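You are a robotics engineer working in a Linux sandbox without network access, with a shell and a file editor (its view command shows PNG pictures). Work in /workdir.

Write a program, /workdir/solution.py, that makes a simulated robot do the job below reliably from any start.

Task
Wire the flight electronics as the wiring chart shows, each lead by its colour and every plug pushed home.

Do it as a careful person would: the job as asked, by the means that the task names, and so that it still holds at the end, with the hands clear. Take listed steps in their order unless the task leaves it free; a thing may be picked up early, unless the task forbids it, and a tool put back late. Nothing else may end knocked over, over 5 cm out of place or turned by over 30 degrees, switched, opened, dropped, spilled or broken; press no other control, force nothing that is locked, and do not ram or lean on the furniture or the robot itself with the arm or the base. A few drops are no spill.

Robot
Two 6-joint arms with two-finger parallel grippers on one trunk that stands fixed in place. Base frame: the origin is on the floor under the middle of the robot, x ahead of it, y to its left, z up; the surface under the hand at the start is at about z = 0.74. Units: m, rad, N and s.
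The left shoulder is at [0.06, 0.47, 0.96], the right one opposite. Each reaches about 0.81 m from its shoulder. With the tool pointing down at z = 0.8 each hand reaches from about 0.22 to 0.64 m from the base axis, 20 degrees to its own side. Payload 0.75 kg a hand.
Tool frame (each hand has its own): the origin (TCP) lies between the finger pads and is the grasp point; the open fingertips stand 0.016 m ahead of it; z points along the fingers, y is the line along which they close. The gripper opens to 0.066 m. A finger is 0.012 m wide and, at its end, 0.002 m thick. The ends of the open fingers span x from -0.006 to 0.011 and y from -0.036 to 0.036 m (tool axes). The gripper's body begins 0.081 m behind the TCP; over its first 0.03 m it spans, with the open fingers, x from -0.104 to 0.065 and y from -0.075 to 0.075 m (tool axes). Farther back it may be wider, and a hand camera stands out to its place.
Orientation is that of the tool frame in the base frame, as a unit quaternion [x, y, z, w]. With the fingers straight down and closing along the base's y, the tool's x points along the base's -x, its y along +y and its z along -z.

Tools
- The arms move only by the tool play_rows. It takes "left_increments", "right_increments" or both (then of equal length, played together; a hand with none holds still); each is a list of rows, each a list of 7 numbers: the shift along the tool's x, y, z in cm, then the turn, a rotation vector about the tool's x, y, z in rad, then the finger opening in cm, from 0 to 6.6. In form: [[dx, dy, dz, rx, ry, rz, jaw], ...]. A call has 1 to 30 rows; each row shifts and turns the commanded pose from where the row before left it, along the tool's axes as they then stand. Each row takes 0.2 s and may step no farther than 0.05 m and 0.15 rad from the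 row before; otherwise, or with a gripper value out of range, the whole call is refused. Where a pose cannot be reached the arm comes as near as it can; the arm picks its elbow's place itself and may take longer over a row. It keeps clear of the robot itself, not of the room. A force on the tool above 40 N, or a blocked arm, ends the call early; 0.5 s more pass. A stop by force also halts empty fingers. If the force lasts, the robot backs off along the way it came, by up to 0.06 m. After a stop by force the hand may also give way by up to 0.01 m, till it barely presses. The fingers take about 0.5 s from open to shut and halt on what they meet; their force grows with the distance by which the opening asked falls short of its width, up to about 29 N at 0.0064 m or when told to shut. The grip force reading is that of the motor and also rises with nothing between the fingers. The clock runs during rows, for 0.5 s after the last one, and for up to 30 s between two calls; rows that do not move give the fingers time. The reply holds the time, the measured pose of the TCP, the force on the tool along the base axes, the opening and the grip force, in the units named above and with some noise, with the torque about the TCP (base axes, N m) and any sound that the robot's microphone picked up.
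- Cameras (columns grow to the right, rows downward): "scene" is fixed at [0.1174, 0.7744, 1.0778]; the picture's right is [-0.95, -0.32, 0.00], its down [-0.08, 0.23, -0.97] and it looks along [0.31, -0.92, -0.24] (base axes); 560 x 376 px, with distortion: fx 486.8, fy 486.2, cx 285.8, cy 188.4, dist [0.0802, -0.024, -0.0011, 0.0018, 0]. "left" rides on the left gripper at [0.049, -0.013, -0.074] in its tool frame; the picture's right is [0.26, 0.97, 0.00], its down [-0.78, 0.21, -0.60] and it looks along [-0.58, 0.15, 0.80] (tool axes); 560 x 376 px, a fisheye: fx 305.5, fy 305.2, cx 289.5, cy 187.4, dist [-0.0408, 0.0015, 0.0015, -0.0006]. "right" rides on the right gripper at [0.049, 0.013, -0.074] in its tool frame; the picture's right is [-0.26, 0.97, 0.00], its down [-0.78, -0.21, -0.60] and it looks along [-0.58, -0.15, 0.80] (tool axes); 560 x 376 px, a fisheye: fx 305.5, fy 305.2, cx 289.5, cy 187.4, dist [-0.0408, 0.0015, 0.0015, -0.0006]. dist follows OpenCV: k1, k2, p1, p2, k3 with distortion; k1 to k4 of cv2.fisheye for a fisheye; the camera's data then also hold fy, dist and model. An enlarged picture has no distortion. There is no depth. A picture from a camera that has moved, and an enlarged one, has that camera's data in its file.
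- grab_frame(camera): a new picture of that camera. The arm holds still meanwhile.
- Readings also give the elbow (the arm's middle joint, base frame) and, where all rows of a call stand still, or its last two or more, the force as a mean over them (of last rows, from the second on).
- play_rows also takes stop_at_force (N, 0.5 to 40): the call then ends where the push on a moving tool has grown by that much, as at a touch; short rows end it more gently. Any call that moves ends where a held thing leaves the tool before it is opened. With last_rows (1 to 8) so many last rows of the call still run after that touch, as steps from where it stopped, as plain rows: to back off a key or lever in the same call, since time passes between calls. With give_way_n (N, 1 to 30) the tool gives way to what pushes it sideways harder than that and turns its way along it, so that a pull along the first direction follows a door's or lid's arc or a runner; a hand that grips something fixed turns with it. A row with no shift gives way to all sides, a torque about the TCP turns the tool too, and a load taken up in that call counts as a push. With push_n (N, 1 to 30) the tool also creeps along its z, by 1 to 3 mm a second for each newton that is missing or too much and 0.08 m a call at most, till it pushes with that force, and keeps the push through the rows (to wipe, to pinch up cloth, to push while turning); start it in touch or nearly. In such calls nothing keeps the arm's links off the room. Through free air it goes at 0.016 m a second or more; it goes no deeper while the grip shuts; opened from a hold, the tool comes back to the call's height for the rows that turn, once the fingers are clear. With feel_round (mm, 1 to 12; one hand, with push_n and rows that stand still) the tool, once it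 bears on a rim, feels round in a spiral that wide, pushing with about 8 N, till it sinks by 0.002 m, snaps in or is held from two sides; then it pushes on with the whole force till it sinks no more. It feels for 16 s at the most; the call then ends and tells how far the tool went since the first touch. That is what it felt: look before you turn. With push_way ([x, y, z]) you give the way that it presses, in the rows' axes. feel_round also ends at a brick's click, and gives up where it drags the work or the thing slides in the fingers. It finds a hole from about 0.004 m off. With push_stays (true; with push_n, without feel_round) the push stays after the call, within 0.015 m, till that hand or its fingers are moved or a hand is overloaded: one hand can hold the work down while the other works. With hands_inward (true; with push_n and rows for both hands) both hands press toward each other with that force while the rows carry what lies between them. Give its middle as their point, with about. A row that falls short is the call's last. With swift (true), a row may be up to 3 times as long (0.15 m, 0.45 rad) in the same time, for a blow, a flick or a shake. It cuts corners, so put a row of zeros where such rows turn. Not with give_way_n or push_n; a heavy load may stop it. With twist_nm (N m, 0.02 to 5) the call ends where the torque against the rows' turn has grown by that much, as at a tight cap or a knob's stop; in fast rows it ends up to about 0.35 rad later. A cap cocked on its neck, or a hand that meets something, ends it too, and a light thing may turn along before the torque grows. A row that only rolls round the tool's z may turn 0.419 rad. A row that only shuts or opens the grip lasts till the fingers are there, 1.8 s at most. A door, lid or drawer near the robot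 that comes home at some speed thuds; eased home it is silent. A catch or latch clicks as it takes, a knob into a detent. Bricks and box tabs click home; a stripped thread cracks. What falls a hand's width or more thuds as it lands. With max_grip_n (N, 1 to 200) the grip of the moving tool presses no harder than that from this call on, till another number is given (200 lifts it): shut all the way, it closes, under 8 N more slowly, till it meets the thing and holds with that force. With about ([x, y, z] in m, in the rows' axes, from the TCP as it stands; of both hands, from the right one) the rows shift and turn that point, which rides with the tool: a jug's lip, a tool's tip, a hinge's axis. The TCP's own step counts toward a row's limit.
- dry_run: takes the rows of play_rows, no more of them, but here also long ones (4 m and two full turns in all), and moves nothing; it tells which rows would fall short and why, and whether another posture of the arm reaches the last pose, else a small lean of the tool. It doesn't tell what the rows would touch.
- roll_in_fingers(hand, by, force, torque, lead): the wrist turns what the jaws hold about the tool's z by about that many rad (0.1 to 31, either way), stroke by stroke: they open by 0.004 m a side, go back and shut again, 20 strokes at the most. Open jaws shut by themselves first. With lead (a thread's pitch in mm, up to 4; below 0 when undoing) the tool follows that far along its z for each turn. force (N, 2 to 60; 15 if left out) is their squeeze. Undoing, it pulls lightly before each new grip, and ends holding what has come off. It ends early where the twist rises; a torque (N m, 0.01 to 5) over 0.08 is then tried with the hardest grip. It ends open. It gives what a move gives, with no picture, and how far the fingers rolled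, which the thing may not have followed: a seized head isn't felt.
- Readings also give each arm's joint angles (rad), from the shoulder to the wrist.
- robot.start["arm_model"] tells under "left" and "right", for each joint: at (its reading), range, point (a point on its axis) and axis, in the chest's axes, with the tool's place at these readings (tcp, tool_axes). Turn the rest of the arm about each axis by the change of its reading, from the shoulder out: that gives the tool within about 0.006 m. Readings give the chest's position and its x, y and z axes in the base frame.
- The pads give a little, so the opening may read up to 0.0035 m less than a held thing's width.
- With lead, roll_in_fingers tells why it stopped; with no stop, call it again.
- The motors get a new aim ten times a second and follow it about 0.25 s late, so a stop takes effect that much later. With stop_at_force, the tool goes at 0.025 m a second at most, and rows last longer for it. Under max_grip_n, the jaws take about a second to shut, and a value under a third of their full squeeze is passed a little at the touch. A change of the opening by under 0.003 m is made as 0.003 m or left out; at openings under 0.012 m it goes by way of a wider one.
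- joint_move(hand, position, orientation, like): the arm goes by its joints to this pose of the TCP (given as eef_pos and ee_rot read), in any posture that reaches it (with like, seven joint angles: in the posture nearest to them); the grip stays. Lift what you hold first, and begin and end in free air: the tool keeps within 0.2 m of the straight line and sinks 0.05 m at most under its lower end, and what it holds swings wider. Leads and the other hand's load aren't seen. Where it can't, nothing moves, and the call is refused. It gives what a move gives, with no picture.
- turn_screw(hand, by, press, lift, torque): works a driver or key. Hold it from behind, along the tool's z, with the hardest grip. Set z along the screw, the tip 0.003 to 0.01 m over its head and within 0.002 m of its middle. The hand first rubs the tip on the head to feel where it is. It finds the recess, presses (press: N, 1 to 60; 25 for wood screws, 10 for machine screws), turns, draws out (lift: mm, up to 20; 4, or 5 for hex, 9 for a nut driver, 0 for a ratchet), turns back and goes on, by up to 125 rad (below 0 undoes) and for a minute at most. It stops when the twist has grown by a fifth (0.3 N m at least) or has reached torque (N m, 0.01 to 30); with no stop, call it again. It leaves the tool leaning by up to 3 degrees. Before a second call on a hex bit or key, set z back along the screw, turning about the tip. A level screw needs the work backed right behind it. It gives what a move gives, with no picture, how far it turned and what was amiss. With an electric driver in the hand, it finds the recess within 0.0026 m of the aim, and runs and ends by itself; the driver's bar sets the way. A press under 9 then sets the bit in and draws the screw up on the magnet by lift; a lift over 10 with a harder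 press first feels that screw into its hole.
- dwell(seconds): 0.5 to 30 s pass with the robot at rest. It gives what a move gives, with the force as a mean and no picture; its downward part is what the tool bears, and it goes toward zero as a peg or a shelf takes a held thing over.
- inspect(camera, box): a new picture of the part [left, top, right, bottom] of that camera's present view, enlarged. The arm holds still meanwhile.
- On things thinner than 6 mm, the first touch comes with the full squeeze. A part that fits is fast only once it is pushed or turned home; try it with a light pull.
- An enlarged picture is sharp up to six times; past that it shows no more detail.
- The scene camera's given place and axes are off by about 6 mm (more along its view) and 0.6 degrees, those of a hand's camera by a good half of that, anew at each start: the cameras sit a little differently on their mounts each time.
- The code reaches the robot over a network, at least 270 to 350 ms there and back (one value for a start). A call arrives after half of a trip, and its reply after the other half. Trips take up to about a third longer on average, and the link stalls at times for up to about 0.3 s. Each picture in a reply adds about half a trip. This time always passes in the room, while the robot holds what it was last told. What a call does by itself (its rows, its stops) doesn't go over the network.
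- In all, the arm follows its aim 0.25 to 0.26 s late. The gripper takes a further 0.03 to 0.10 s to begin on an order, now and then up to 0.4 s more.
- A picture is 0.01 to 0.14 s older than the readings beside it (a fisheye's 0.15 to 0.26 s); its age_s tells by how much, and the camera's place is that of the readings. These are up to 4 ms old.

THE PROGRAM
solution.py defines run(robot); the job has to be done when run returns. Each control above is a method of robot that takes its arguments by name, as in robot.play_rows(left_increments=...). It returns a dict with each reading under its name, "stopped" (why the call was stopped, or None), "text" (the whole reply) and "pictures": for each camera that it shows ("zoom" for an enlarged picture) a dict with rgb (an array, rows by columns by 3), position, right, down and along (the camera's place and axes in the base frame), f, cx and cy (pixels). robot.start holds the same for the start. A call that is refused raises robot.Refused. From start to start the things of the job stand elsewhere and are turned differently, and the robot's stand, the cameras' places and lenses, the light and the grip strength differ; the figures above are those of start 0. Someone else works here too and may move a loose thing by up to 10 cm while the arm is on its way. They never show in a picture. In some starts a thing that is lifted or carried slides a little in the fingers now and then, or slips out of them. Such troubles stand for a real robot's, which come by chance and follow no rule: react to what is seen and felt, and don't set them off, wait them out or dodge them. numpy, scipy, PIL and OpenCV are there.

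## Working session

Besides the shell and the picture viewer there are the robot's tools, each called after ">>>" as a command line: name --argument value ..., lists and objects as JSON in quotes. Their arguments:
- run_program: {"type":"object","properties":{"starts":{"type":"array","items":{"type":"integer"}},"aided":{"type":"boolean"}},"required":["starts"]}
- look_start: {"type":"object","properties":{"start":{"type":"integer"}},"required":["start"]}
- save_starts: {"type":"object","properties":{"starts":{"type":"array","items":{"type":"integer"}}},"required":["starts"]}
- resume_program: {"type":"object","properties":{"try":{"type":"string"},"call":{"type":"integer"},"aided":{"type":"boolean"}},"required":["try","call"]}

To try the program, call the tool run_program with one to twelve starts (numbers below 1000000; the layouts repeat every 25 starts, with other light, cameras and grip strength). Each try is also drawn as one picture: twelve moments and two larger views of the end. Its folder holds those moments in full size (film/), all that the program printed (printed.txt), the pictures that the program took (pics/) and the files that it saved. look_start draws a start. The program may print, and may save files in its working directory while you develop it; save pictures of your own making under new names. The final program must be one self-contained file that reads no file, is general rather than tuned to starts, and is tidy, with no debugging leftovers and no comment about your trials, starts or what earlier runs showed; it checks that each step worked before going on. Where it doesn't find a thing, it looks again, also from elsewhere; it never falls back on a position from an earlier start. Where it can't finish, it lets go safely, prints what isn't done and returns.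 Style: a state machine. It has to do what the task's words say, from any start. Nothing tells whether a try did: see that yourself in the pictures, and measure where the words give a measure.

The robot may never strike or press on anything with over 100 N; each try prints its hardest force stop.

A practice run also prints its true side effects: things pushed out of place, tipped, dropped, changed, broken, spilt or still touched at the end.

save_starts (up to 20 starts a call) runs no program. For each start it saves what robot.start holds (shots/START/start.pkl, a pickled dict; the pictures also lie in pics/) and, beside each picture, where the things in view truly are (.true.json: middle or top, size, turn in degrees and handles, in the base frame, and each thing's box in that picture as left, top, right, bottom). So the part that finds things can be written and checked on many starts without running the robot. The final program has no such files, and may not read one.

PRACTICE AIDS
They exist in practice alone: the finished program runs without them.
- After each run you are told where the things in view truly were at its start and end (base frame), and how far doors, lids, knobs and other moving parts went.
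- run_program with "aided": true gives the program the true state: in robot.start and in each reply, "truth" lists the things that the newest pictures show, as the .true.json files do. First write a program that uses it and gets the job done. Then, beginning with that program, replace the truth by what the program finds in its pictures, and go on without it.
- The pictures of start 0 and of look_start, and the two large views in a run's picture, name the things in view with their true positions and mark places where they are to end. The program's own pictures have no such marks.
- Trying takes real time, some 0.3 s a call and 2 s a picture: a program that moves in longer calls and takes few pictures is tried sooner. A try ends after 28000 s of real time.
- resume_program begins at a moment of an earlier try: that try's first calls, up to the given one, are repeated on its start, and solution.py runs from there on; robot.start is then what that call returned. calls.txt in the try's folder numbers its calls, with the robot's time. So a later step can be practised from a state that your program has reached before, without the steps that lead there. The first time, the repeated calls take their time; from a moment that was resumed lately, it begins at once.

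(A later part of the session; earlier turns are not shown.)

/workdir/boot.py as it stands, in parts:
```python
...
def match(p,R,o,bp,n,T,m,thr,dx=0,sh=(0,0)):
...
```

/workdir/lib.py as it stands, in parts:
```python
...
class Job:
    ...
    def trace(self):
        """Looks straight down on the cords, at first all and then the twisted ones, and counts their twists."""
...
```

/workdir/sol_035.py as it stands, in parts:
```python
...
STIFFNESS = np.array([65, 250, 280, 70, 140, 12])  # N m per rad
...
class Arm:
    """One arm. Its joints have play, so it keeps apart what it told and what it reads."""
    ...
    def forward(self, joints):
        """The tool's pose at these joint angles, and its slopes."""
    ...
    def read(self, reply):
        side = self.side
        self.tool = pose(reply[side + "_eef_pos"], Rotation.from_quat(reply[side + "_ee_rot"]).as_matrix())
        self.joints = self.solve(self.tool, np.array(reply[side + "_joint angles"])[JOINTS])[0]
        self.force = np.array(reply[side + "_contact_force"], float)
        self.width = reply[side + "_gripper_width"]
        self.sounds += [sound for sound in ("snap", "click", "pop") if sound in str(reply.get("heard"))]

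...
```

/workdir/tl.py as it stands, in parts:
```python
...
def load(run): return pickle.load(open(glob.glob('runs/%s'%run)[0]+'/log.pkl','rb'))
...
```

>>> run_program --starts '[187,188,189,190,191,192,193,194,195,196,197,198]'

```text
start 187: the program ran to its end; ended at 1032 s after 585 calls; force stops 0; side effects: none; picture: runs/042_start187/film.png
truly, at the start (base frame, m): green lead middle [0.318, 0.007, 0.744]; green plug middle [0.407, 0.086, 0.745], turned -62.0 degrees; green plug middle [0.447, 0.04, 0.746], turned -67.0 degrees; blue lead middle [0.359, 0.189, 0.742]; blue plug middle [0.48, 0.214, 0.745], turned -91.0 degrees; blue plug middle [0.478, 0.158, 0.745], turned -91.0 degrees; red lead middle [0.311, -0.21, 0.742]; red plug middle [0.423, -0.157, 0.746], turned -78.0 degrees; red plug middle [0.434, -0.212, 0.746], turned -78.0 degrees; yellow lead middle [0.343, -0.022, 0.743]; yellow plug middle [0.468, -0.041, 0.746], turned -111.0 degrees; yellow plug middle [0.445, -0.092, 0.746], turned -112.0 degrees; orange lead middle [0.388, -0.422, 0.742]; orange plug middle [0.511, -0.435, 0.746], turned -109.0 degrees; orange plug middle [0.493, -0.488, 0.746], turned -109.0 degrees; white lead middle [0.315, -0.312, 0.742]
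truly, at the end (base frame, m): green lead middle [0.432, 0.131, 0.756]; green plug middle [0.548, 0.22, 0.772], turned -91.0 degrees; green plug middle [0.548, 0.048, 0.772], turned -90.0 degrees; blue lead middle [0.43, 0.083, 0.755]; blue plug middle [0.545, 0.13, 0.772], turned -90.0 degrees; blue plug middle [0.545, 0.006, 0.772], turned -90.0 degrees; red lead middle [0.428, -0.102, 0.755]; red plug middle [0.546, -0.036, 0.772], turned -90.0 degrees; red plug middle [0.545, -0.153, 0.773], turned -90.0 degrees; yellow lead middle [0.439, -0.195, 0.758]; yellow plug middle [0.547, -0.078, 0.772], turned -90.0 degrees; yellow plug middle [0.547, -0.315, 0.772], turned -90.0 degrees; orange lead middle [0.427, -0.226, 0.755]; orange plug middle [0.545, -0.197, 0.773], turned -90.0 degrees; orange plug middle [0.545, -0.272, 0.773], turned -90.0 degrees; white lead middle [0.427, -0.394, 0.756]

start 188: the program ran to its end; ended at 809 s after 478 calls; force stops 0; side effects: none; picture: runs/042_start188/film.png
truly, at the start (base frame, m): green lead middle [0.388, 0.122, 0.742]; green plug middle [0.513, 0.116, 0.745], turned -106.0 degrees; green plug middle [0.499, 0.062, 0.745], turned -106.0 degrees; blue lead middle [0.359, 0.237, 0.742]; blue plug middle [0.481, 0.256, 0.745], turned -94.0 degrees; blue plug middle [0.476, 0.2, 0.745], turned -94.0 degrees; red lead middle [0.365, -0.164, 0.742]; red plug middle [0.487, -0.146, 0.746], turned -95.0 degrees; red plug middle [0.482, -0.201, 0.746], turned -95.0 degrees; yellow lead middle [0.34, -0.024, 0.742]; yellow plug middle [0.463, -0.05, 0.746], turned -115.0 degrees; yellow plug middle [0.439, -0.101, 0.746], turned -115.0 degrees; orange lead middle [0.348, -0.393, 0.742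]; orange plug middle [0.466, -0.429, 0.746], turned -120.0 degrees; orange plug middle [0.438, -0.477, 0.746], turned -120.0 degrees; white lead middle [0.271, -0.236, 0.742]
truly, at the end (base frame, m): green lead middle [0.432, 0.129, 0.755]; green plug middle [0.548, 0.22, 0.772], turned -90.0 degrees; green plug middle [0.548, 0.048, 0.772], turned -90.0 degrees; blue lead middle [0.428, 0.07, 0.756]; blue plug middle [0.545, 0.13, 0.772], turned -90.0 degrees; blue plug middle [0.545, 0.006, 0.772], turned -90.0 degrees; red lead middle [0.428, -0.103, 0.755]; red plug middle [0.546, -0.036, 0.772], turned -89.0 degrees; yellow lead middle [0.439, -0.195, 0.758]; yellow plug middle [0.547, -0.079, 0.772], turned -90.0 degrees; yellow plug middle [0.547, -0.315, 0.772], turned -90.0 degrees; orange lead middle [0.427, -0.226, 0.755]; white lead middle [0.427, -0.41, 0.756]; white plug middle [0.545, -0.358, 0.772], turned -90.0 degrees; white plug middle [0.545, -0.445, 0.772], turned -90.0 degrees; metal pry tool middle [0.549, 0.61, 0.781], turned -90.0 degrees

start 189: the program ran to its end; ended at 829 s after 493 calls; force stops 0; side effects: none; picture: runs/042_start189/film.png
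truly, at the start (base frame, m): green lead middle [0.378, 0.104, 0.742]; green plug middle [0.503, 0.119, 0.745], turned -96.0 degrees; green plug middle [0.497, 0.064, 0.745], turned -96.0 degrees; blue lead middle [0.364, 0.254, 0.742]; blue plug middle [0.486, 0.239, 0.745], turned -110.0 degrees; blue plug middle [0.467, 0.186, 0.745], turned -110.0 degrees; red lead middle [0.367, -0.196, 0.742]; red plug middle [0.482, -0.15, 0.746], turned -81.0 degrees; red plug middle [0.49, -0.205, 0.746], turned -81.0 degrees; yellow lead middle [0.391, -0.034, 0.742]; yellow plug middle [0.513, -0.008, 0.746], turned -91.0 degrees; yellow plug middle [0.512, -0.064, 0.746], turned -91.0 degrees; orange lead middle [0.266, -0.324, 0.741]; orange plug middle [0.384, -0.358, 0.746], turned -119.0 degrees; orange plug middle [0.357, -0.406, 0.746], turned -119.0 degrees; white lead middle [0.384, -0.372, 0.746]
truly, at the end (base frame, m): green lead middle [0.431, 0.133, 0.756]; green plug middle [0.548, 0.22, 0.772], turned -90.0 degrees; green plug middle [0.548, 0.048, 0.772], turned -91.0 degrees; blue lead middle [0.43, 0.083, 0.755]; blue plug middle [0.545, 0.13, 0.772], turned -90.0 degrees; blue plug middle [0.545, 0.006, 0.772], turned -90.0 degrees; red lead middle [0.428, -0.104, 0.754]; red plug middle [0.546, -0.036, 0.772], turned -89.0 degrees; red plug middle [0.546, -0.153, 0.772], turned -90.0 degrees; yellow lead middle [0.439, -0.196, 0.758]; yellow plug middle [0.547, -0.078, 0.772], turned -89.0 degrees; yellow plug middle [0.547, -0.315, 0.772], turned -90.0 degrees; orange lead middle [0.427, -0.227, 0.754]; orange plug middle [0.545, -0.197, 0.772], turned -89.0 degrees; orange plug middle [0.546, -0.272, 0.773], turned -90.0 degrees; white lead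 middle [0.428, -0.412, 0.758]

start 190: the program ran to its end; ended at 878 s after 509 calls; force stops 0; side effects: none; picture: runs/042_start190/film.png
truly, at the start (base frame, m): green lead middle [0.383, 0.021, 0.742]; green plug middle [0.509, 0.017, 0.745], turned -105.0 degrees; green plug middle [0.494, -0.037, 0.745], turned -105.0 degrees; blue lead middle [0.344, 0.147, 0.742]; blue plug middle [0.465, 0.171, 0.745], turned -92.0 degrees; blue plug middle [0.463, 0.115, 0.745], turned -92.0 degrees; red lead middle [0.371, -0.289, 0.742]; red plug middle [0.453, -0.197, 0.746], turned -55.0 degrees; red plug middle [0.485, -0.242, 0.746], turned -55.0 degrees; yellow lead middle [0.337, -0.084, 0.742]; yellow plug middle [0.462, -0.09, 0.746], turned -106.0 degrees; yellow plug middle [0.447, -0.144, 0.746], turned -106.0 degrees; orange lead middle [0.399, -0.536, 0.742]; orange plug middle [0.515, -0.493, 0.746], turned -83.0 degrees; orange plug middle [0.522, -0.548, 0.746], turned -83.0 degrees; white lead middle [0.349, -0.406, 0.742]
truly, at the end (base frame, m): green lead middle [0.431, 0.083, 0.757]; green plug middle [0.548, 0.17, 0.772], turned -91.0 degrees; green plug middle [0.548, -0.002, 0.772], turned -90.0 degrees; blue lead middle [0.429, 0.033, 0.755]; blue plug middle [0.545, 0.08, 0.772], turned -90.0 degrees; blue plug middle [0.545, -0.044, 0.772], turned -91.0 degrees; red lead middle [0.428, -0.152, 0.756]; red plug middle [0.546, -0.086, 0.772], turned -90.0 degrees; red plug middle [0.545, -0.203, 0.773], turned -90.0 degrees; yellow lead middle [0.439, -0.246, 0.759]; yellow plug middle [0.547, -0.128, 0.772], turned -90.0 degrees; yellow plug middle [0.547, -0.365, 0.772], turned -90.0 degrees; orange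 lead middle [0.427, -0.275, 0.755]; orange plug middle [0.545, -0.247, 0.773], turned -91.0 degrees; orange plug middle [0.545, -0.322, 0.773], turned -90.0 degrees; white lead middle [0.427, -0.459, 0.756]

start 191: the program ran to its end; ended at 911 s after 540 calls; force stops 0; side effects: none; picture: runs/042_start191/film.png
truly, at the start (base frame, m): green lead middle [0.387, 0.131, 0.742]; green plug middle [0.509, 0.098, 0.745], turned -118.0 degrees; green plug middle [0.483, 0.049, 0.745], turned -118.0 degrees; blue lead middle [0.387, 0.231, 0.742]; blue plug middle [0.506, 0.262, 0.745], turned -88.0 degrees; blue plug middle [0.508, 0.206, 0.745], turned -88.0 degrees; red lead middle [0.304, -0.191, 0.743]; red plug middle [0.404, -0.107, 0.746], turned -61.0 degrees; red plug middle [0.425, -0.181, 0.746], turned -71.0 degrees; yellow lead middle [0.37, -0.106, 0.742]; yellow plug middle [0.494, -0.076, 0.746], turned -85.0 degrees; yellow plug middle [0.49, -0.133, 0.746], turned -84.0 degrees; orange lead middle [0.343, -0.468, 0.742]; orange plug middle [0.439, -0.39, 0.746], turned -64.0 degrees; orange plug middle [0.464, -0.44, 0.746], turned -64.0 degrees; white lead middle [0.32, -0.373, 0.742]
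truly, at the end (base frame, m): green lead middle [0.433, 0.119, 0.757]; green plug middle [0.548, 0.22, 0.772], turned -90.0 degrees; green plug middle [0.548, 0.048, 0.772], turned -90.0 degrees; blue lead middle [0.43, 0.087, 0.755]; blue plug middle [0.545, 0.13, 0.772], turned -90.0 degrees; blue plug middle [0.545, 0.006, 0.772], turned -90.0 degrees; red lead middle [0.428, -0.101, 0.756]; red plug middle [0.546, -0.036, 0.772], turned -90.0 degrees; red plug middle [0.546, -0.153, 0.772], turned -90.0 degrees; yellow lead middle [0.439, -0.196, 0.759]; yellow plug middle [0.547, -0.078, 0.772], turned -89.0 degrees; yellow plug middle [0.547, -0.315, 0.773], turned -90.0 degrees; orange lead middle [0.427, -0.226, 0.755]; orange plug middle [0.545, -0.197, 0.773], turned -89.0 degrees; orange plug middle [0.545, -0.272, 0.773], turned -90.0 degrees; white lead middle [0.427, -0.41, 0.757]

start 192: the program ran to its end; ended at 882 s after 506 calls; force stops 0; side effects: none; picture: runs/042_start192/film.png
truly, at the start (base frame, m): green lead middle [0.353, 0.044, 0.742]; green plug middle [0.456, 0.116, 0.745], turned -68.0 degrees; green plug middle [0.477, 0.064, 0.745], turned -68.0 degrees; blue lead middle [0.344, 0.246, 0.742]; blue plug middle [0.467, 0.231, 0.745], turned -110.0 degrees; blue plug middle [0.447, 0.178, 0.745], turned -110.0 degrees; red lead middle [0.383, -0.258, 0.742]; red plug middle [0.465, -0.167, 0.746], turned -58.0 degrees; red plug middle [0.5, -0.213, 0.746], turned -56.0 degrees; yellow lead middle [0.358, -0.044, 0.742]; yellow plug middle [0.478, -0.007, 0.746], turned -86.0 degrees; yellow plug middle [0.482, -0.063, 0.746], turned -86.0 degrees; orange lead middle [0.317, -0.454, 0.742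]; orange plug middle [0.424, -0.391, 0.746], turned -73.0 degrees; orange plug middle [0.441, -0.444, 0.746], turned -73.0 degrees; white lead middle [0.365, -0.314, 0.744]
truly, at the end (base frame, m): green lead middle [0.433, 0.119, 0.756]; green plug middle [0.548, 0.22, 0.772], turned -90.0 degrees; green plug middle [0.548, 0.048, 0.772], turned -90.0 degrees; blue lead middle [0.43, 0.086, 0.755]; blue plug middle [0.545, 0.13, 0.772], turned -90.0 degrees; blue plug middle [0.545, 0.006, 0.772], turned -90.0 degrees; red lead middle [0.428, -0.102, 0.756]; red plug middle [0.546, -0.036, 0.772], turned -90.0 degrees; red plug middle [0.545, -0.153, 0.773], turned -90.0 degrees; yellow lead middle [0.439, -0.196, 0.758]; yellow plug middle [0.547, -0.078, 0.772], turned -90.0 degrees; yellow plug middle [0.547, -0.315, 0.772], turned -90.0 degrees; orange lead middle [0.427, -0.225, 0.755]; orange plug middle [0.545, -0.197, 0.773], turned -90.0 degrees; orange plug middle [0.545, -0.272, 0.773], turned -91.0 degrees; white lead middle [0.427, -0.409, 0.756]

start 193: the program ran to its end; ended at 834 s after 500 calls; force stops 1, the hardest at 40 N; side effects: none; picture: runs/042_start193/film.png
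truly, at the start (base frame, m): green lead middle [0.388, 0.079, 0.742]; green plug middle [0.514, 0.077, 0.745], turned -104.0 degrees; green plug middle [0.501, 0.023, 0.745], turned -104.0 degrees; blue lead middle [0.392, 0.218, 0.742]; blue plug middle [0.515, 0.206, 0.745], turned -109.0 degrees; blue plug middle [0.496, 0.153, 0.745], turned -109.0 degrees; red lead middle [0.361, -0.172, 0.742]; red plug middle [0.485, -0.177, 0.746], turned -105.0 degrees; red plug middle [0.47, -0.231, 0.746], turned -105.0 degrees; yellow lead middle [0.376, -0.031, 0.742]; yellow plug middle [0.497, -0.064, 0.746], turned -118.0 degrees; yellow plug middle [0.47, -0.113, 0.746], turned -118.0 degrees; orange lead middle [0.265, -0.359, 0.743]; orange plug middle [0.383, -0.389, 0.749], turned -115.0 degrees; orange plug middle [0.368, -0.421, 0.746], turned -114.0 degrees; white lead middle [0.336, -0.367, 0.742]
truly, at the end (base frame, m): green lead middle [0.432, 0.123, 0.756]; green plug middle [0.547, 0.22, 0.772], turned -90.0 degrees; green plug middle [0.548, 0.048, 0.772], turned -90.0 degrees; blue lead middle [0.433, 0.095, 0.756]; blue plug middle [0.545, 0.13, 0.772], turned -90.0 degrees; blue plug middle [0.545, 0.007, 0.772], turned -92.0 degrees; red lead middle [0.428, -0.103, 0.755]; red plug middle [0.546, -0.036, 0.772], turned -89.0 degrees; red plug middle [0.546, -0.153, 0.773], turned -90.0 degrees; yellow lead middle [0.439, -0.196, 0.758]; yellow plug middle [0.547, -0.078, 0.772], turned -90.0 degrees; yellow plug middle [0.547, -0.315, 0.772], turned -90.0 degrees; orange lead middle [0.427, -0.224, 0.755]; orange plug middle [0.545, -0.197, 0.773], turned -90.0 degrees; orange plug middle [0.545, -0.272, 0.773], turned -90.0 degrees;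 white lead middle [0.427, -0.41, 0.757]

start 194: the program ran to its end; ended at 1035 s after 574 calls; force stops 0; side effects: none; picture: runs/042_start194/film.png
truly, at the start (base frame, m): green lead middle [0.336, 0.043, 0.742]; green plug middle [0.461, 0.046, 0.745], turned -101.0 degrees; green plug middle [0.45, -0.009, 0.745], turned -102.0 degrees; blue lead middle [0.379, 0.198, 0.742]; blue plug middle [0.501, 0.217, 0.745], turned -94.0 degrees; blue plug middle [0.497, 0.162, 0.745], turned -94.0 degrees; red lead middle [0.391, -0.255, 0.742]; red plug middle [0.487, -0.178, 0.746], turned -64.0 degrees; red plug middle [0.511, -0.228, 0.746], turned -64.0 degrees; yellow lead middle [0.327, -0.13, 0.742]; yellow plug middle [0.435, -0.065, 0.746], turned -72.0 degrees; yellow plug middle [0.452, -0.118, 0.746], turned -72.0 degrees; orange lead middle [0.281, -0.401, 0.742]; orange plug middle [0.393, -0.349, 0.746], turned -78.0 degrees; orange plug middle [0.405, -0.403, 0.746], turned -78.0 degrees; white lead middle [0.367, -0.358, 0.743]
truly, at the end (base frame, m): green lead middle [0.432, 0.074, 0.756]; green plug middle [0.548, 0.17, 0.772], turned -90.0 degrees; green plug middle [0.548, -0.002, 0.772], turned -90.0 degrees; blue lead middle [0.433, 0.044, 0.755]; blue plug middle [0.545, 0.08, 0.772], turned -90.0 degrees; blue plug middle [0.545, -0.044, 0.772], turned -90.0 degrees; red lead middle [0.429, -0.158, 0.754]; red plug middle [0.546, -0.086, 0.772], turned -90.0 degrees; red plug middle [0.546, -0.203, 0.772], turned -90.0 degrees; yellow lead middle [0.44, -0.244, 0.757]; yellow plug middle [0.547, -0.128, 0.772], turned -90.0 degrees; yellow plug middle [0.548, -0.365, 0.772], turned -90.0 degrees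; orange lead middle [0.427, -0.277, 0.755]; orange plug middle [0.545, -0.247, 0.773], turned -90.0 degrees; orange plug middle [0.545, -0.322, 0.773], turned -89.0 degrees; white lead middle [0.428, -0.439, 0.755]

start 195: the program ran to its end; ended at 840 s after 496 calls; force stops 0; side effects: none; picture: runs/042_start195/film.png
truly, at the start (base frame, m): green lead middle [0.363, 0.101, 0.742]; green plug middle [0.489, 0.108, 0.745], turned -100.0 degrees; green plug middle [0.479, 0.053, 0.745], turned -100.0 degrees; blue lead middle [0.343, 0.196, 0.742]; blue plug middle [0.465, 0.219, 0.745], turned -92.0 degrees; blue plug middle [0.462, 0.163, 0.745], turned -92.0 degrees; red lead middle [0.34, -0.188, 0.742]; red plug middle [0.45, -0.132, 0.746], turned -76.0 degrees; red plug middle [0.464, -0.186, 0.746], turned -76.0 degrees; yellow lead middle [0.324, -0.069, 0.742]; yellow plug middle [0.436, -0.013, 0.746], turned -77.0 degrees; yellow plug middle [0.449, -0.068, 0.746], turned -77.0 degrees; orange lead middle [0.313, -0.47, 0.742]; orange plug middle [0.41, -0.392, 0.746], turned -64.0 degrees; orange plug middle [0.434, -0.442, 0.746], turned -64.0 degrees; white lead middle [0.317, -0.316, 0.742]
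truly, at the end (base frame, m): green lead middle [0.433, 0.119, 0.757]; green plug middle [0.548, 0.22, 0.772], turned -90.0 degrees; green plug middle [0.548, 0.048, 0.772], turned -90.0 degrees; blue lead middle [0.43, 0.085, 0.755]; blue plug middle [0.545, 0.13, 0.772], turned -90.0 degrees; blue plug middle [0.545, 0.006, 0.772], turned -91.0 degrees; red lead middle [0.428, -0.104, 0.755]; red plug middle [0.546, -0.036, 0.772], turned -90.0 degrees; red plug middle [0.545, -0.153, 0.773], turned -90.0 degrees; yellow lead middle [0.439, -0.196, 0.758]; yellow plug middle [0.547, -0.078, 0.772], turned -90.0 degrees; yellow plug middle [0.547, -0.315, 0.772], turned -90.0 degrees; orange lead middle [0.427, -0.226, 0.755]; orange plug middle [0.545, -0.197, 0.773], turned -90.0 degrees; orange plug middle [0.545, -0.272, 0.773], turned -90.0 degrees; white lead middle [0.427, -0.41, 0.756]

start 196: the program ran to its end; ended at 891 s after 542 calls; force stops 1, the hardest at 40 N; side effects: none; picture: runs/042_start196/film.png
truly, at the start (base frame, m): green lead middle [0.373, 0.014, 0.742]; green plug middle [0.487, 0.067, 0.745], turned -78.0 degrees; green plug middle [0.499, 0.012, 0.745], turned -78.0 degrees; blue lead middle [0.375, 0.236, 0.742]; blue plug middle [0.497, 0.218, 0.745], turned -111.0 degrees; blue plug middle [0.476, 0.166, 0.745], turned -111.0 degrees; red lead middle [0.356, -0.231, 0.742]; red plug middle [0.461, -0.166, 0.746], turned -71.0 degrees; red plug middle [0.479, -0.22, 0.746], turned -72.0 degrees; yellow lead middle [0.344, -0.131, 0.742]; yellow plug middle [0.44, -0.05, 0.746], turned -63.0 degrees; yellow plug middle [0.465, -0.1, 0.746], turned -63.0 degrees; orange lead middle [0.374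, -0.419, 0.742]; orange plug middle [0.491, -0.38, 0.746], turned -85.0 degrees; orange plug middle [0.497, -0.435, 0.746], turned -85.0 degrees; white lead middle [0.313, -0.287, 0.744]
truly, at the end (base frame, m): green lead middle [0.431, 0.132, 0.757]; green plug middle [0.548, 0.22, 0.772], turned -90.0 degrees; green plug middle [0.547, 0.048, 0.772], turned -90.0 degrees; blue lead middle [0.429, 0.087, 0.756]; blue plug middle [0.545, 0.13, 0.772], turned -90.0 degrees; blue plug middle [0.545, 0.007, 0.772], turned -94.0 degrees; red lead middle [0.429, -0.104, 0.755]; red plug middle [0.546, -0.036, 0.772], turned -90.0 degrees; red plug middle [0.545, -0.153, 0.773], turned -90.0 degrees; yellow lead middle [0.439, -0.196, 0.758]; yellow plug middle [0.547, -0.078, 0.772], turned -90.0 degrees; yellow plug middle [0.547, -0.315, 0.773], turned -90.0 degrees; orange lead middle [0.427, -0.225, 0.755]; orange plug middle [0.546, -0.272, 0.773], turned -90.0 degrees; white lead middle [0.427, -0.41, 0.756]; white plug middle [0.546, -0.358, 0.772], turned -90.0 degrees

start 197: the program ran to its end; ended at 920 s after 523 calls; force stops 0; side effects: none; picture: runs/042_start197/film.png
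truly, at the start (base frame, m): green lead middle [0.366, 0.078, 0.743]; green plug middle [0.489, 0.114, 0.745], turned -93.0 degrees; green plug middle [0.486, 0.059, 0.745], turned -93.0 degrees; blue lead middle [0.276, 0.07, 0.742]; blue plug middle [0.386, 0.126, 0.745], turned -76.0 degrees; blue plug middle [0.4, 0.072, 0.745], turned -76.0 degrees; red lead middle [0.367, -0.174, 0.745]; red plug middle [0.485, -0.177, 0.746], turned -101.0 degrees; red plug middle [0.482, -0.227, 0.746], turned -106.0 degrees; yellow lead middle [0.385, -0.102, 0.742]; yellow plug middle [0.503, -0.053, 0.746], turned -79.0 degrees; yellow plug middle [0.508, -0.108, 0.746], turned -83.0 degrees; orange lead middle [0.362, -0.404, 0.742]; orange plug middle [0.484, -0.421, 0.746], turned -111.0 degrees; orange plug middle [0.465, -0.473, 0.746], turned -111.0 degrees; white lead middle [0.394, -0.245, 0.742]
truly, at the end (base frame, m): green lead middle [0.434, 0.117, 0.756]; green plug middle [0.548, 0.22, 0.772], turned -90.0 degrees; green plug middle [0.548, 0.048, 0.772], turned -90.0 degrees; blue lead middle [0.431, 0.089, 0.756]; blue plug middle [0.545, 0.13, 0.772], turned -90.0 degrees; blue plug middle [0.545, 0.006, 0.772], turned -90.0 degrees; red lead middle [0.429, -0.108, 0.754]; red plug middle [0.546, -0.037, 0.772], turned -89.0 degrees; red plug middle [0.545, -0.154, 0.772], turned -89.0 degrees; yellow lead middle [0.439, -0.195, 0.758]; yellow plug middle [0.547, -0.079, 0.772], turned -89.0 degrees; yellow plug middle [0.547, -0.315, 0.772], turned -90.0 degrees; orange lead middle [0.427, -0.227, 0.754]; orange plug middle [0.545, -0.197, 0.773], turned -89.0 degrees; orange plug middle [0.545, -0.272, 0.773], turned -89.0 degrees; white lead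 middle [0.427, -0.41, 0.756]

start 198: the program ran to its end; ended at 1118 s after 633 calls; force stops 0; side effects: none; picture: runs/042_start198/film.png
truly, at the start (base frame, m): green lead middle [0.342, 0.03, 0.742]; green plug middle [0.445, 0.103, 0.745], turned -67.0 degrees; green plug middle [0.466, 0.052, 0.745], turned -67.0 degrees; blue lead middle [0.341, 0.263, 0.742]; blue plug middle [0.456, 0.217, 0.745], turned -124.0 degrees; blue plug middle [0.424, 0.171, 0.745], turned -124.0 degrees; red lead middle [0.347, -0.24, 0.743]; red plug middle [0.46, -0.178, 0.746], turned -70.0 degrees; red plug middle [0.465, -0.235, 0.746], turned -76.0 degrees; yellow lead middle [0.357, -0.083, 0.742]; yellow plug middle [0.481, -0.067, 0.746], turned -95.0 degrees; yellow plug middle [0.476, -0.123, 0.746], turned -96.0 degrees; orange lead middle [0.293, -0.351, 0.742]; orange plug middle [0.411, -0.31, 0.746], turned -87.0 degrees; orange plug middle [0.415, -0.366, 0.746], turned -84.0 degrees; white lead middle [0.369, -0.295, 0.744]
truly, at the end (base frame, m): green lead middle [0.433, 0.119, 0.757]; green plug middle [0.548, 0.22, 0.772], turned -90.0 degrees; green plug middle [0.548, 0.048, 0.772], turned -90.0 degrees; blue lead middle [0.43, 0.085, 0.756]; blue plug middle [0.545, 0.13, 0.772], turned -90.0 degrees; blue plug middle [0.545, 0.006, 0.773], turned -90.0 degrees; red lead middle [0.428, -0.102, 0.755]; red plug middle [0.546, -0.036, 0.772], turned -90.0 degrees; red plug middle [0.546, -0.153, 0.773], turned -90.0 degrees; yellow lead middle [0.439, -0.196, 0.759]; yellow plug middle [0.547, -0.078, 0.772], turned -90.0 degrees; yellow plug middle [0.547, -0.315, 0.773], turned -90.0 degrees; orange lead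 middle [0.427, -0.226, 0.755]; orange plug middle [0.545, -0.197, 0.773], turned -90.0 degrees; orange plug middle [0.545, -0.272, 0.773], turned -91.0 degrees; white lead middle [0.427, -0.407, 0.755]
```

```bash
cd /workdir; for d in runs/042_*; do echo $d snaps $(grep -c "snap" $d/trace.txt) pops $(grep -c -E "pop|thud" $d/trace.txt) mishaps $(grep -c MISHAP $d/trace.txt) retakes $(grep -c "(retake)" $d/trace.txt) $(cat $d/printed.txt); done; grep -h -E "WAITED|EASED" runs/042_*/trace.txt; grep -E "gap FLIGHT COMPUTER GPS" runs/042_*/trace.txt | sed 's/runs.042_//; s/.trace.txt//; s/gap FLIGHT COMPUTER//'
```

```text
runs/042_start187 snaps 12 pops 0 mishaps 0 retakes 0
runs/042_start188 snaps 12 pops 0 mishaps 0 retakes 0
runs/042_start189 snaps 12 pops 0 mishaps 0 retakes 1
runs/042_start190 snaps 12 pops 0 mishaps 0 retakes 0
runs/042_start191 snaps 12 pops 0 mishaps 0 retakes 2
runs/042_start192 snaps 12 pops 0 mishaps 0 retakes 0
runs/042_start193 snaps 12 pops 0 mishaps 0 retakes 1
runs/042_start194 snaps 12 pops 0 mishaps 0 retakes 0
runs/042_start195 snaps 12 pops 0 mishaps 0 retakes 1
runs/042_start196 snaps 12 pops 0 mishaps 0 retakes 2
runs/042_start197 snaps 12 pops 0 mishaps 0 retakes 0
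runs/042_start198 snaps 12 pops 0 mishaps 0 retakes 0
195 WAITED [-31.1 19.7 1.1] [-28.7 18.1 0.4] [0.1 0.0 0.0 -0.0 -0.0 0.1]
252 WAITED [-33.1 15.8 -2.0] [-30.8 14.3 -1.3] [0.0 -0.1 0.0 -0.0 0.0 0.1]
341 WAITED [-37.1 -8.3 3.2] [-35.2 -6.9 2.4] [0.0 0.1 0.0 -0.0 0.1 -0.0]
415 WAITED [-34.0 16.9 0.2] [-5.6 6.0 0.2] [-0.4 -0.1 0.3 0.1 0.1 -0.1]
415 EASED
99 WAITED [-34.3 14.9 -2.8] [-31.3 12.5 -3.0] [0.1 -0.1 0.1 -0.2 0.1 0.2]
99 WAITED [-33.3 -18.7 1.5] [-30.9 -17.4 2.5] [0.0 0.0 0.0 0.0 0.0 -0.1]
401 WAITED [-32.3 18.1 2.5] [-30.3 15.2 2.8] [0.3 0.0 0.0 -0.0 -0.0 0.1]
422 WAITED [-33.2 19.3 -2.2] [-29.5 16.5 -2.4] [0.1 0.0 0.0 0.0 0.1 0.0]
112 WAITED [-36.3 -8.6 1.2] [-35.6 -7.5 0.9] [0.1 0.1 0.0 -0.1 0.1 -0.0]
194 WAITED [-36.0 -5.7 2.2] [-34.4 -4.3 2.6] [0.1 0.0 0.0 0.1 0.1 -0.1]
393 WAITED [-33.0 18.9 -2.1] [-27.8 13.2 -2.6] [1.1 0.0 0.4 0.0 0.0 -0.1]
273 WAITED [-33.5 -18.8 -0.5] [-26.8 -11.5 -1.5] [1.3 -0.1 0.1 0.1 -0.0 0.2]
297 WAITED [-37.4 -6.6 0.4] [-36.9 -7.2 1.0] [0.1 0.1 -0.1 -0.1 0.0 -0.0]
415 WAITED [-36.9 -4.0 -1.0] [-28.6 -1.3 0.9] [0.5 0.1 -0.1 0.0 -0.0 -0.2]
98 WAITED [-31.4 21.7 -2.8] [-29.7 19.1 -2.8] [0.2 -0.1 0.0 -0.1 -0.0 -0.1]
154 WAITED [-36.5 11.1 -4.6] [-35.4 9.0 -3.6] [0.1 -0.1 0.0 -0.0 0.1 0.1]
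182 WAITED [-33.8 16.2 3.5] [-31.8 14.0 1.7] [0.4 0.0 -0.1 -0.0 0.0 0.1]
452 WAITED [-37.5 -9.5 1.1] [-31.6 -4.5 1.3] [0.2 0.1 -0.1 0.0 0.0 0.0]
526 WAITED [-38.4 -4.8 0.4] [-35.6 -4.3 0.2] [0.5 0.0 0.2 0.1 -0.0 -0.1]
start187:200  GPS [-0.8 9.8] [0.8 0.4 -0.6 0.2 0.5 0.1]
start187:572  GPS [-0.7 10.0] [0.7 0.3 -0.5 0.1 0.8 -0.1]
start188:76  GPS [-0.6 9.9] [0.6 0.3 -0.6 -0.3 1.3 -0.9]
start188:457  GPS [-0.5 10.0] [0.5 0.3 -0.5 -0.1 0.7 -0.3]
start189:359  GPS [-0.4 9.6] [0.4 0.3 -0.6 0.1 -0.2 0.0]
start189:474  GPS [-0.2 9.8] [0.2 0.3 -0.4 -0.1 -0.2 -0.2]
start190:133  GPS [-0.1 10.0] [0.1 -0.4 -0.4 0.1 0.5 0.2]
start190:497  GPS [0.4 9.7] [-0.4 -0.2 -0.2 -0.7 0.9 -0.8]
start191:483  GPS [1.0 10.0] [-1.0 0.3 0.0 -0.5 0.3 -0.2]
start191:518  GPS [0.8 9.9] [-0.8 0.3 -0.1 -0.4 0.1 -0.5]
start192:452  GPS [-0.1 10.0] [0.1 0.4 -0.5 0.5 0.9 -0.2]
start192:484  GPS [-0.1 10.0] [0.1 0.4 -0.5 0.5 0.7 -0.5]
start193:78  GPS [-0.0 10.0] [0.0 0.4 -0.3 -0.1 1.8 -1.5]
start193:487  GPS [-0.5 10.0] [0.5 0.4 -0.5 -0.4 0.4 -1.8]
start194:278  GPS [0.9 9.9] [-0.9 -0.3 0.0 -0.5 1.6 0.1]
start194:552  GPS [0.5 9.8] [-0.5 -0.3 -0.2 -0.4 1.1 0.1]
start195:162  GPS [0.5 9.7] [-0.5 0.3 -0.0 -0.3 1.4 -0.9]
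start195:475  GPS [0.4 9.7] [-0.4 0.3 -0.1 -0.2 1.0 -1.1]
start196:103  GPS [4.0 9.8] [-4.0 0.4 -1.2 -0.1 -2.7 -2.3]
start196:105  GPS [4.3 10.0] [-4.3 0.4 -0.8 0.0 -3.2 -2.0]
start196:126  GPS [0.3 10.0] [-0.3 0.5 -0.2 -1.8 2.2 -4.6]
start196:529  GPS [0.3 10.0] [-0.3 0.4 -0.3 -1.4 0.8 -3.9]
start197:223  GPS [-0.2 9.8] [0.2 0.2 -0.3 0.5 2.5 -0.1]
start197:502  GPS [-0.3 9.8] [0.3 0.2 -0.3 0.3 1.8 -0.1]
start198:276  GPS [-0.4 9.8] [0.4 0.3 -0.3 -0.6 3.7 -0.4]
start198:625  GPS [-0.5 10.0] [0.5 0.3 -0.3 -0.6 3.1 -0.8]
```

```bash
cd /workdir; cat > t_yaw.py <<'E'
import glob,re,numpy as np,collections
Y=collections.defaultdict(list)
for f in sorted(glob.glob('runs/03[1-4]_*/trace.txt')+glob.glob('runs/042_*/trace.txt')):
    last={}
    for l in open(f):
        m=re.match(r'(\d+) gap (.*?) \[(.*?)\] \[(.*?)\]',l)
        if m: last[m[2]]=np.array(m[4].split(),float)
    for k,v in last.items(): Y[k].append((v[5],v[4],v[3],f[5:17]))
for k,v in Y.items():
    a=np.array([x[:3] for x in v]); print('%-24s'%k,'yaw',np.percentile(a[:,0],[0,5,50,95,100]).round(1),'pitch',np.percentile(a[:,1],[0,5,50,95,100]).round(1),[ (x[3],float(x[0])) for x in v if abs(x[0])>2.5])
E
python3 t_yaw.py
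```

```text
FLIGHT COMPUTER RANGE    yaw [-0.5 -0.4 -0.1  0.3  0.4] pitch [0.1 0.4 1.4 2.2 3.1] []
RANGE FINDER DATA        yaw [-0.6 -0.5 -0.1  0.3  0.9] pitch [-2.9 -2.  -0.8  0.   0.3] []
POSITIONING UNIT DATA    yaw [-0.3  0.   0.5  1.   1.1] pitch [-2.3 -2.  -0.7  0.4  1.1] []
FLIGHT COMPUTER GPS      yaw [-3.9 -1.7 -0.4  0.   0.2] pitch [-1.2 -0.   0.7  2.1  3.1] [('042_start196', -3.9)]
FLIGHT COMPUTER POWER    yaw [-0.4 -0.2  0.4  1.1  1.4] pitch [-1.5 -0.9  0.4  2.2  3. ] []
POWER MODULE 5 V         yaw [-0.8 -0.1  0.5  1.2  1.5] pitch [-0.8 -0.1  1.2  2.5  2.7] []
SURVEY CAMERA VIDEO      yaw [-0.4 -0.3  0.1  0.2  0.3] pitch [-2.  -1.8 -1.1 -0.2  1. ] []
VIDEO RADIO VIDEO        yaw [-0.4 -0.1  0.1  0.3  0.6] pitch [-2.4 -2.  -1.   0.2  0.9] []
POWER MODULE 12 V        yaw [-0.7 -0.3  0.4  1.1  1.2] pitch [-1.8  0.1  1.7  2.7  3.5] []
VIDEO RADIO POWER        yaw [-1.3 -0.8 -0.   0.8  1. ] pitch [-1.5  0.1  1.5  2.8  2.9] []
VIDEO RADIO LINK         yaw [-2.6 -1.2 -0.2  0.2  1. ] pitch [0.6 0.8 1.8 2.5 2.9] [('032_start105', -2.6)]
FLIGHT COMPUTER LINK     yaw [-3.  -0.4  0.   0.5  1. ] pitch [0.1 0.3 1.2 2.1 2.5] [('031_start80/', -3.0)]
```

```bash
cd /workdir; grep -B3 -A1 EASED runs/042_*/trace.txt | cut -c1-200; cat > solution.py <<'E'
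import numpy as np
from scipy.spatial.transform import Rotation
def show(r):
    print(r['clock'],r['stopped'],r['left_eef_pos'],r['left_contact_force'])
def run(robot):
    r=robot.start; show(r)
    R=Rotation.from_quat(r['left_ee_rot']).as_matrix()
    d=(R.T@np.array([0.2,0.15,0])).tolist()
    show(robot.play_rows(left_increments=[d+[0,0,0,0]]*12,stop_at_force=1))
    show(robot.play_rows(left_increments=[[0,0,0,0,0,0,0]]))
    show(robot.play_rows(left_increments=[[0,0,0,0,0,0,2.0]]*3))
E
```

```text
runs/042_start189/trace.txt-413 push 19 [9.4 0.1 -0.4 0.7 0.3 0.4] [-27.9 10.7 0.6] rise -0.3
runs/042_start189/trace.txt-414 push 21 [9.9 -0.0 -0.1 0.5 0.2 0.7] [-34.0 16.9 0.2] rise -0.3
runs/042_start189/trace.txt-415 WAITED [-34.0 16.9 0.2] [-5.6 6.0 0.2] [-0.4 -0.1 0.3 0.1 0.1 -0.1]
runs/042_start189/trace.txt:415 EASED
runs/042_start189/trace.txt-416 STATE release
```

>>> resume_program --try "035_start183" --call 566

```text
start 183: the program ran to its end; ended at 1037 s after 3 calls; force stops 0; side effects: none; picture: runs/043_start183/film.png
truly, at the start (base frame, m): green lead middle [0.386, 0.091, 0.742]; green plug middle [0.507, 0.124, 0.745], turned -88.0 degrees; green plug middle [0.509, 0.068, 0.745], turned -88.0 degrees; blue lead middle [0.345, 0.177, 0.742]; blue plug middle [0.463, 0.213, 0.745], turned -86.0 degrees; blue plug middle [0.467, 0.157, 0.745], turned -86.0 degrees; red lead middle [0.36, -0.166, 0.743]; red plug middle [0.481, -0.165, 0.746], turned -99.0 degrees; red plug middle [0.473, -0.22, 0.746], turned -104.0 degrees; yellow lead middle [0.366, -0.076, 0.743]; yellow plug middle [0.47, -0.006, 0.746], turned -69.0 degrees; yellow plug middle [0.489, -0.058, 0.746], turned -72.0 degrees; orange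 lead middle [0.388, -0.377, 0.743]; orange plug middle [0.506, -0.361, 0.746], turned -93.0 degrees; orange plug middle [0.51, -0.417, 0.746], turned -97.0 degrees; white lead middle [0.368, -0.303, 0.743]
truly, at the end (base frame, m): green lead middle [0.41, 0.075, 0.748]; green plug middle [0.519, 0.093, 0.746], turned -101.0 degrees; green plug middle [0.543, 0.048, 0.772], turned -90.0 degrees; blue lead middle [0.428, 0.069, 0.756]; blue plug middle [0.545, 0.13, 0.772], turned -90.0 degrees; blue plug middle [0.545, 0.006, 0.772], turned -90.0 degrees; red lead middle [0.431, -0.111, 0.755]; red plug middle [0.545, -0.036, 0.772], turned -90.0 degrees; red plug middle [0.546, -0.153, 0.772], turned -89.0 degrees; yellow lead middle [0.444, -0.179, 0.757]; yellow plug middle [0.547, -0.078, 0.772], turned -90.0 degrees; yellow plug middle [0.547, -0.315, 0.772], turned -90.0 degrees; orange lead middle [0.427, -0.226, 0.757]; orange plug middle [0.545, -0.197, 0.773], turned -90.0 degrees; orange plug middle [0.545, -0.272, 0.773], turned -90.0 degrees; white lead middle [0.427, -0.41, 0.756]
1033.2 None [0.5358, 0.0514, 0.7852] [-20.0, 2.5, 3.5]
1034.6 stopped in row 2 (left hand): the force on the tool changed by as much as was asked; the commanded pose now lies on the row's line, as far along as the tool got [0.5355, 0.0509, 0.785] [9.7, -10.5, 1.6]
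1035.6 None [0.5355, 0.0509, 0.785] [9.2, -9.4, 1.6]
1037.3 None [0.5351, 0.0511, 0.783] [-0.2, 0.7, -0.4]
```

```bash
cd /workdir; cp sol_035.py solution.py; cat > t_stop2.py <<'E'
import pickle,glob,numpy as np,lib as G
np.set_printoptions(suppress=True,precision=2,linewidth=200)
stop,wait,step=[],[],[]
for f in sorted(glob.glob('runs/0[34][0-9]_*/log.pkl')):
    st,L=pickle.load(open(f,'rb'))
    class R: start=st
    if 'arm_model' not in st: continue
    arms={s:G.Arm(R,s) for s in ('left','right')}; prev={}
    for i,(n,k,o,_) in enumerate(L):
        if n!='play_rows': continue
        for s,a in arms.items():
            if s+'_increments' not in k: continue
            P=np.array(prev[s][s+'_contact_force']) if s in prev else np.zeros(3); prev[s]=o
            if np.linalg.norm(P)<16: continue
            rows=np.array(k[s+'_increments']); is_stop=o['stopped'] and 'force' in o['stopped']; is_wait=len(rows)==8 and not rows[:,:6].any()
            if not(is_stop or is_wait): continue
            a.read(o); J=a.forward(a.joints)[1][:3]; C=J/G.STIFFNESS@J.T
            if is_stop: P=P*38/np.linalg.norm(P) if np.linalg.norm(P)>28 else None
            if P is None: continue
            (stop if is_stop else wait).append((a.force@C@P/(P@C@P),a.force@P/(P@P)))
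for name,v in (('stop',stop),('wait',wait)):
    v=np.array(v); print(name,'soft',np.sort(v[:,0])); print(name,'plain',np.sort(v[:,1]))
E
python3 t_stop2.py
```

```text
stop soft [-0.32 -0.16 -0.12 -0.09 -0.08 -0.02 -0.02 -0.01  0.03  0.04  0.05  0.08  0.08  0.08  0.16]
stop plain [-0.42 -0.3  -0.27 -0.27 -0.13 -0.07 -0.04  0.03  0.13  0.15  0.21  0.24  0.41  0.43  0.5 ]
wait soft [0.09 0.76 0.89 0.9  0.91 0.91 0.92 0.93 0.93 0.94 0.94 0.96 0.96 0.97 0.97 0.98 0.98 1.01 1.01]
wait plain [0.2  0.76 0.77 0.81 0.82 0.88 0.9  0.92 0.92 0.92 0.92 0.93 0.93 0.93 0.94 0.95 0.95 0.97 0.99]
```

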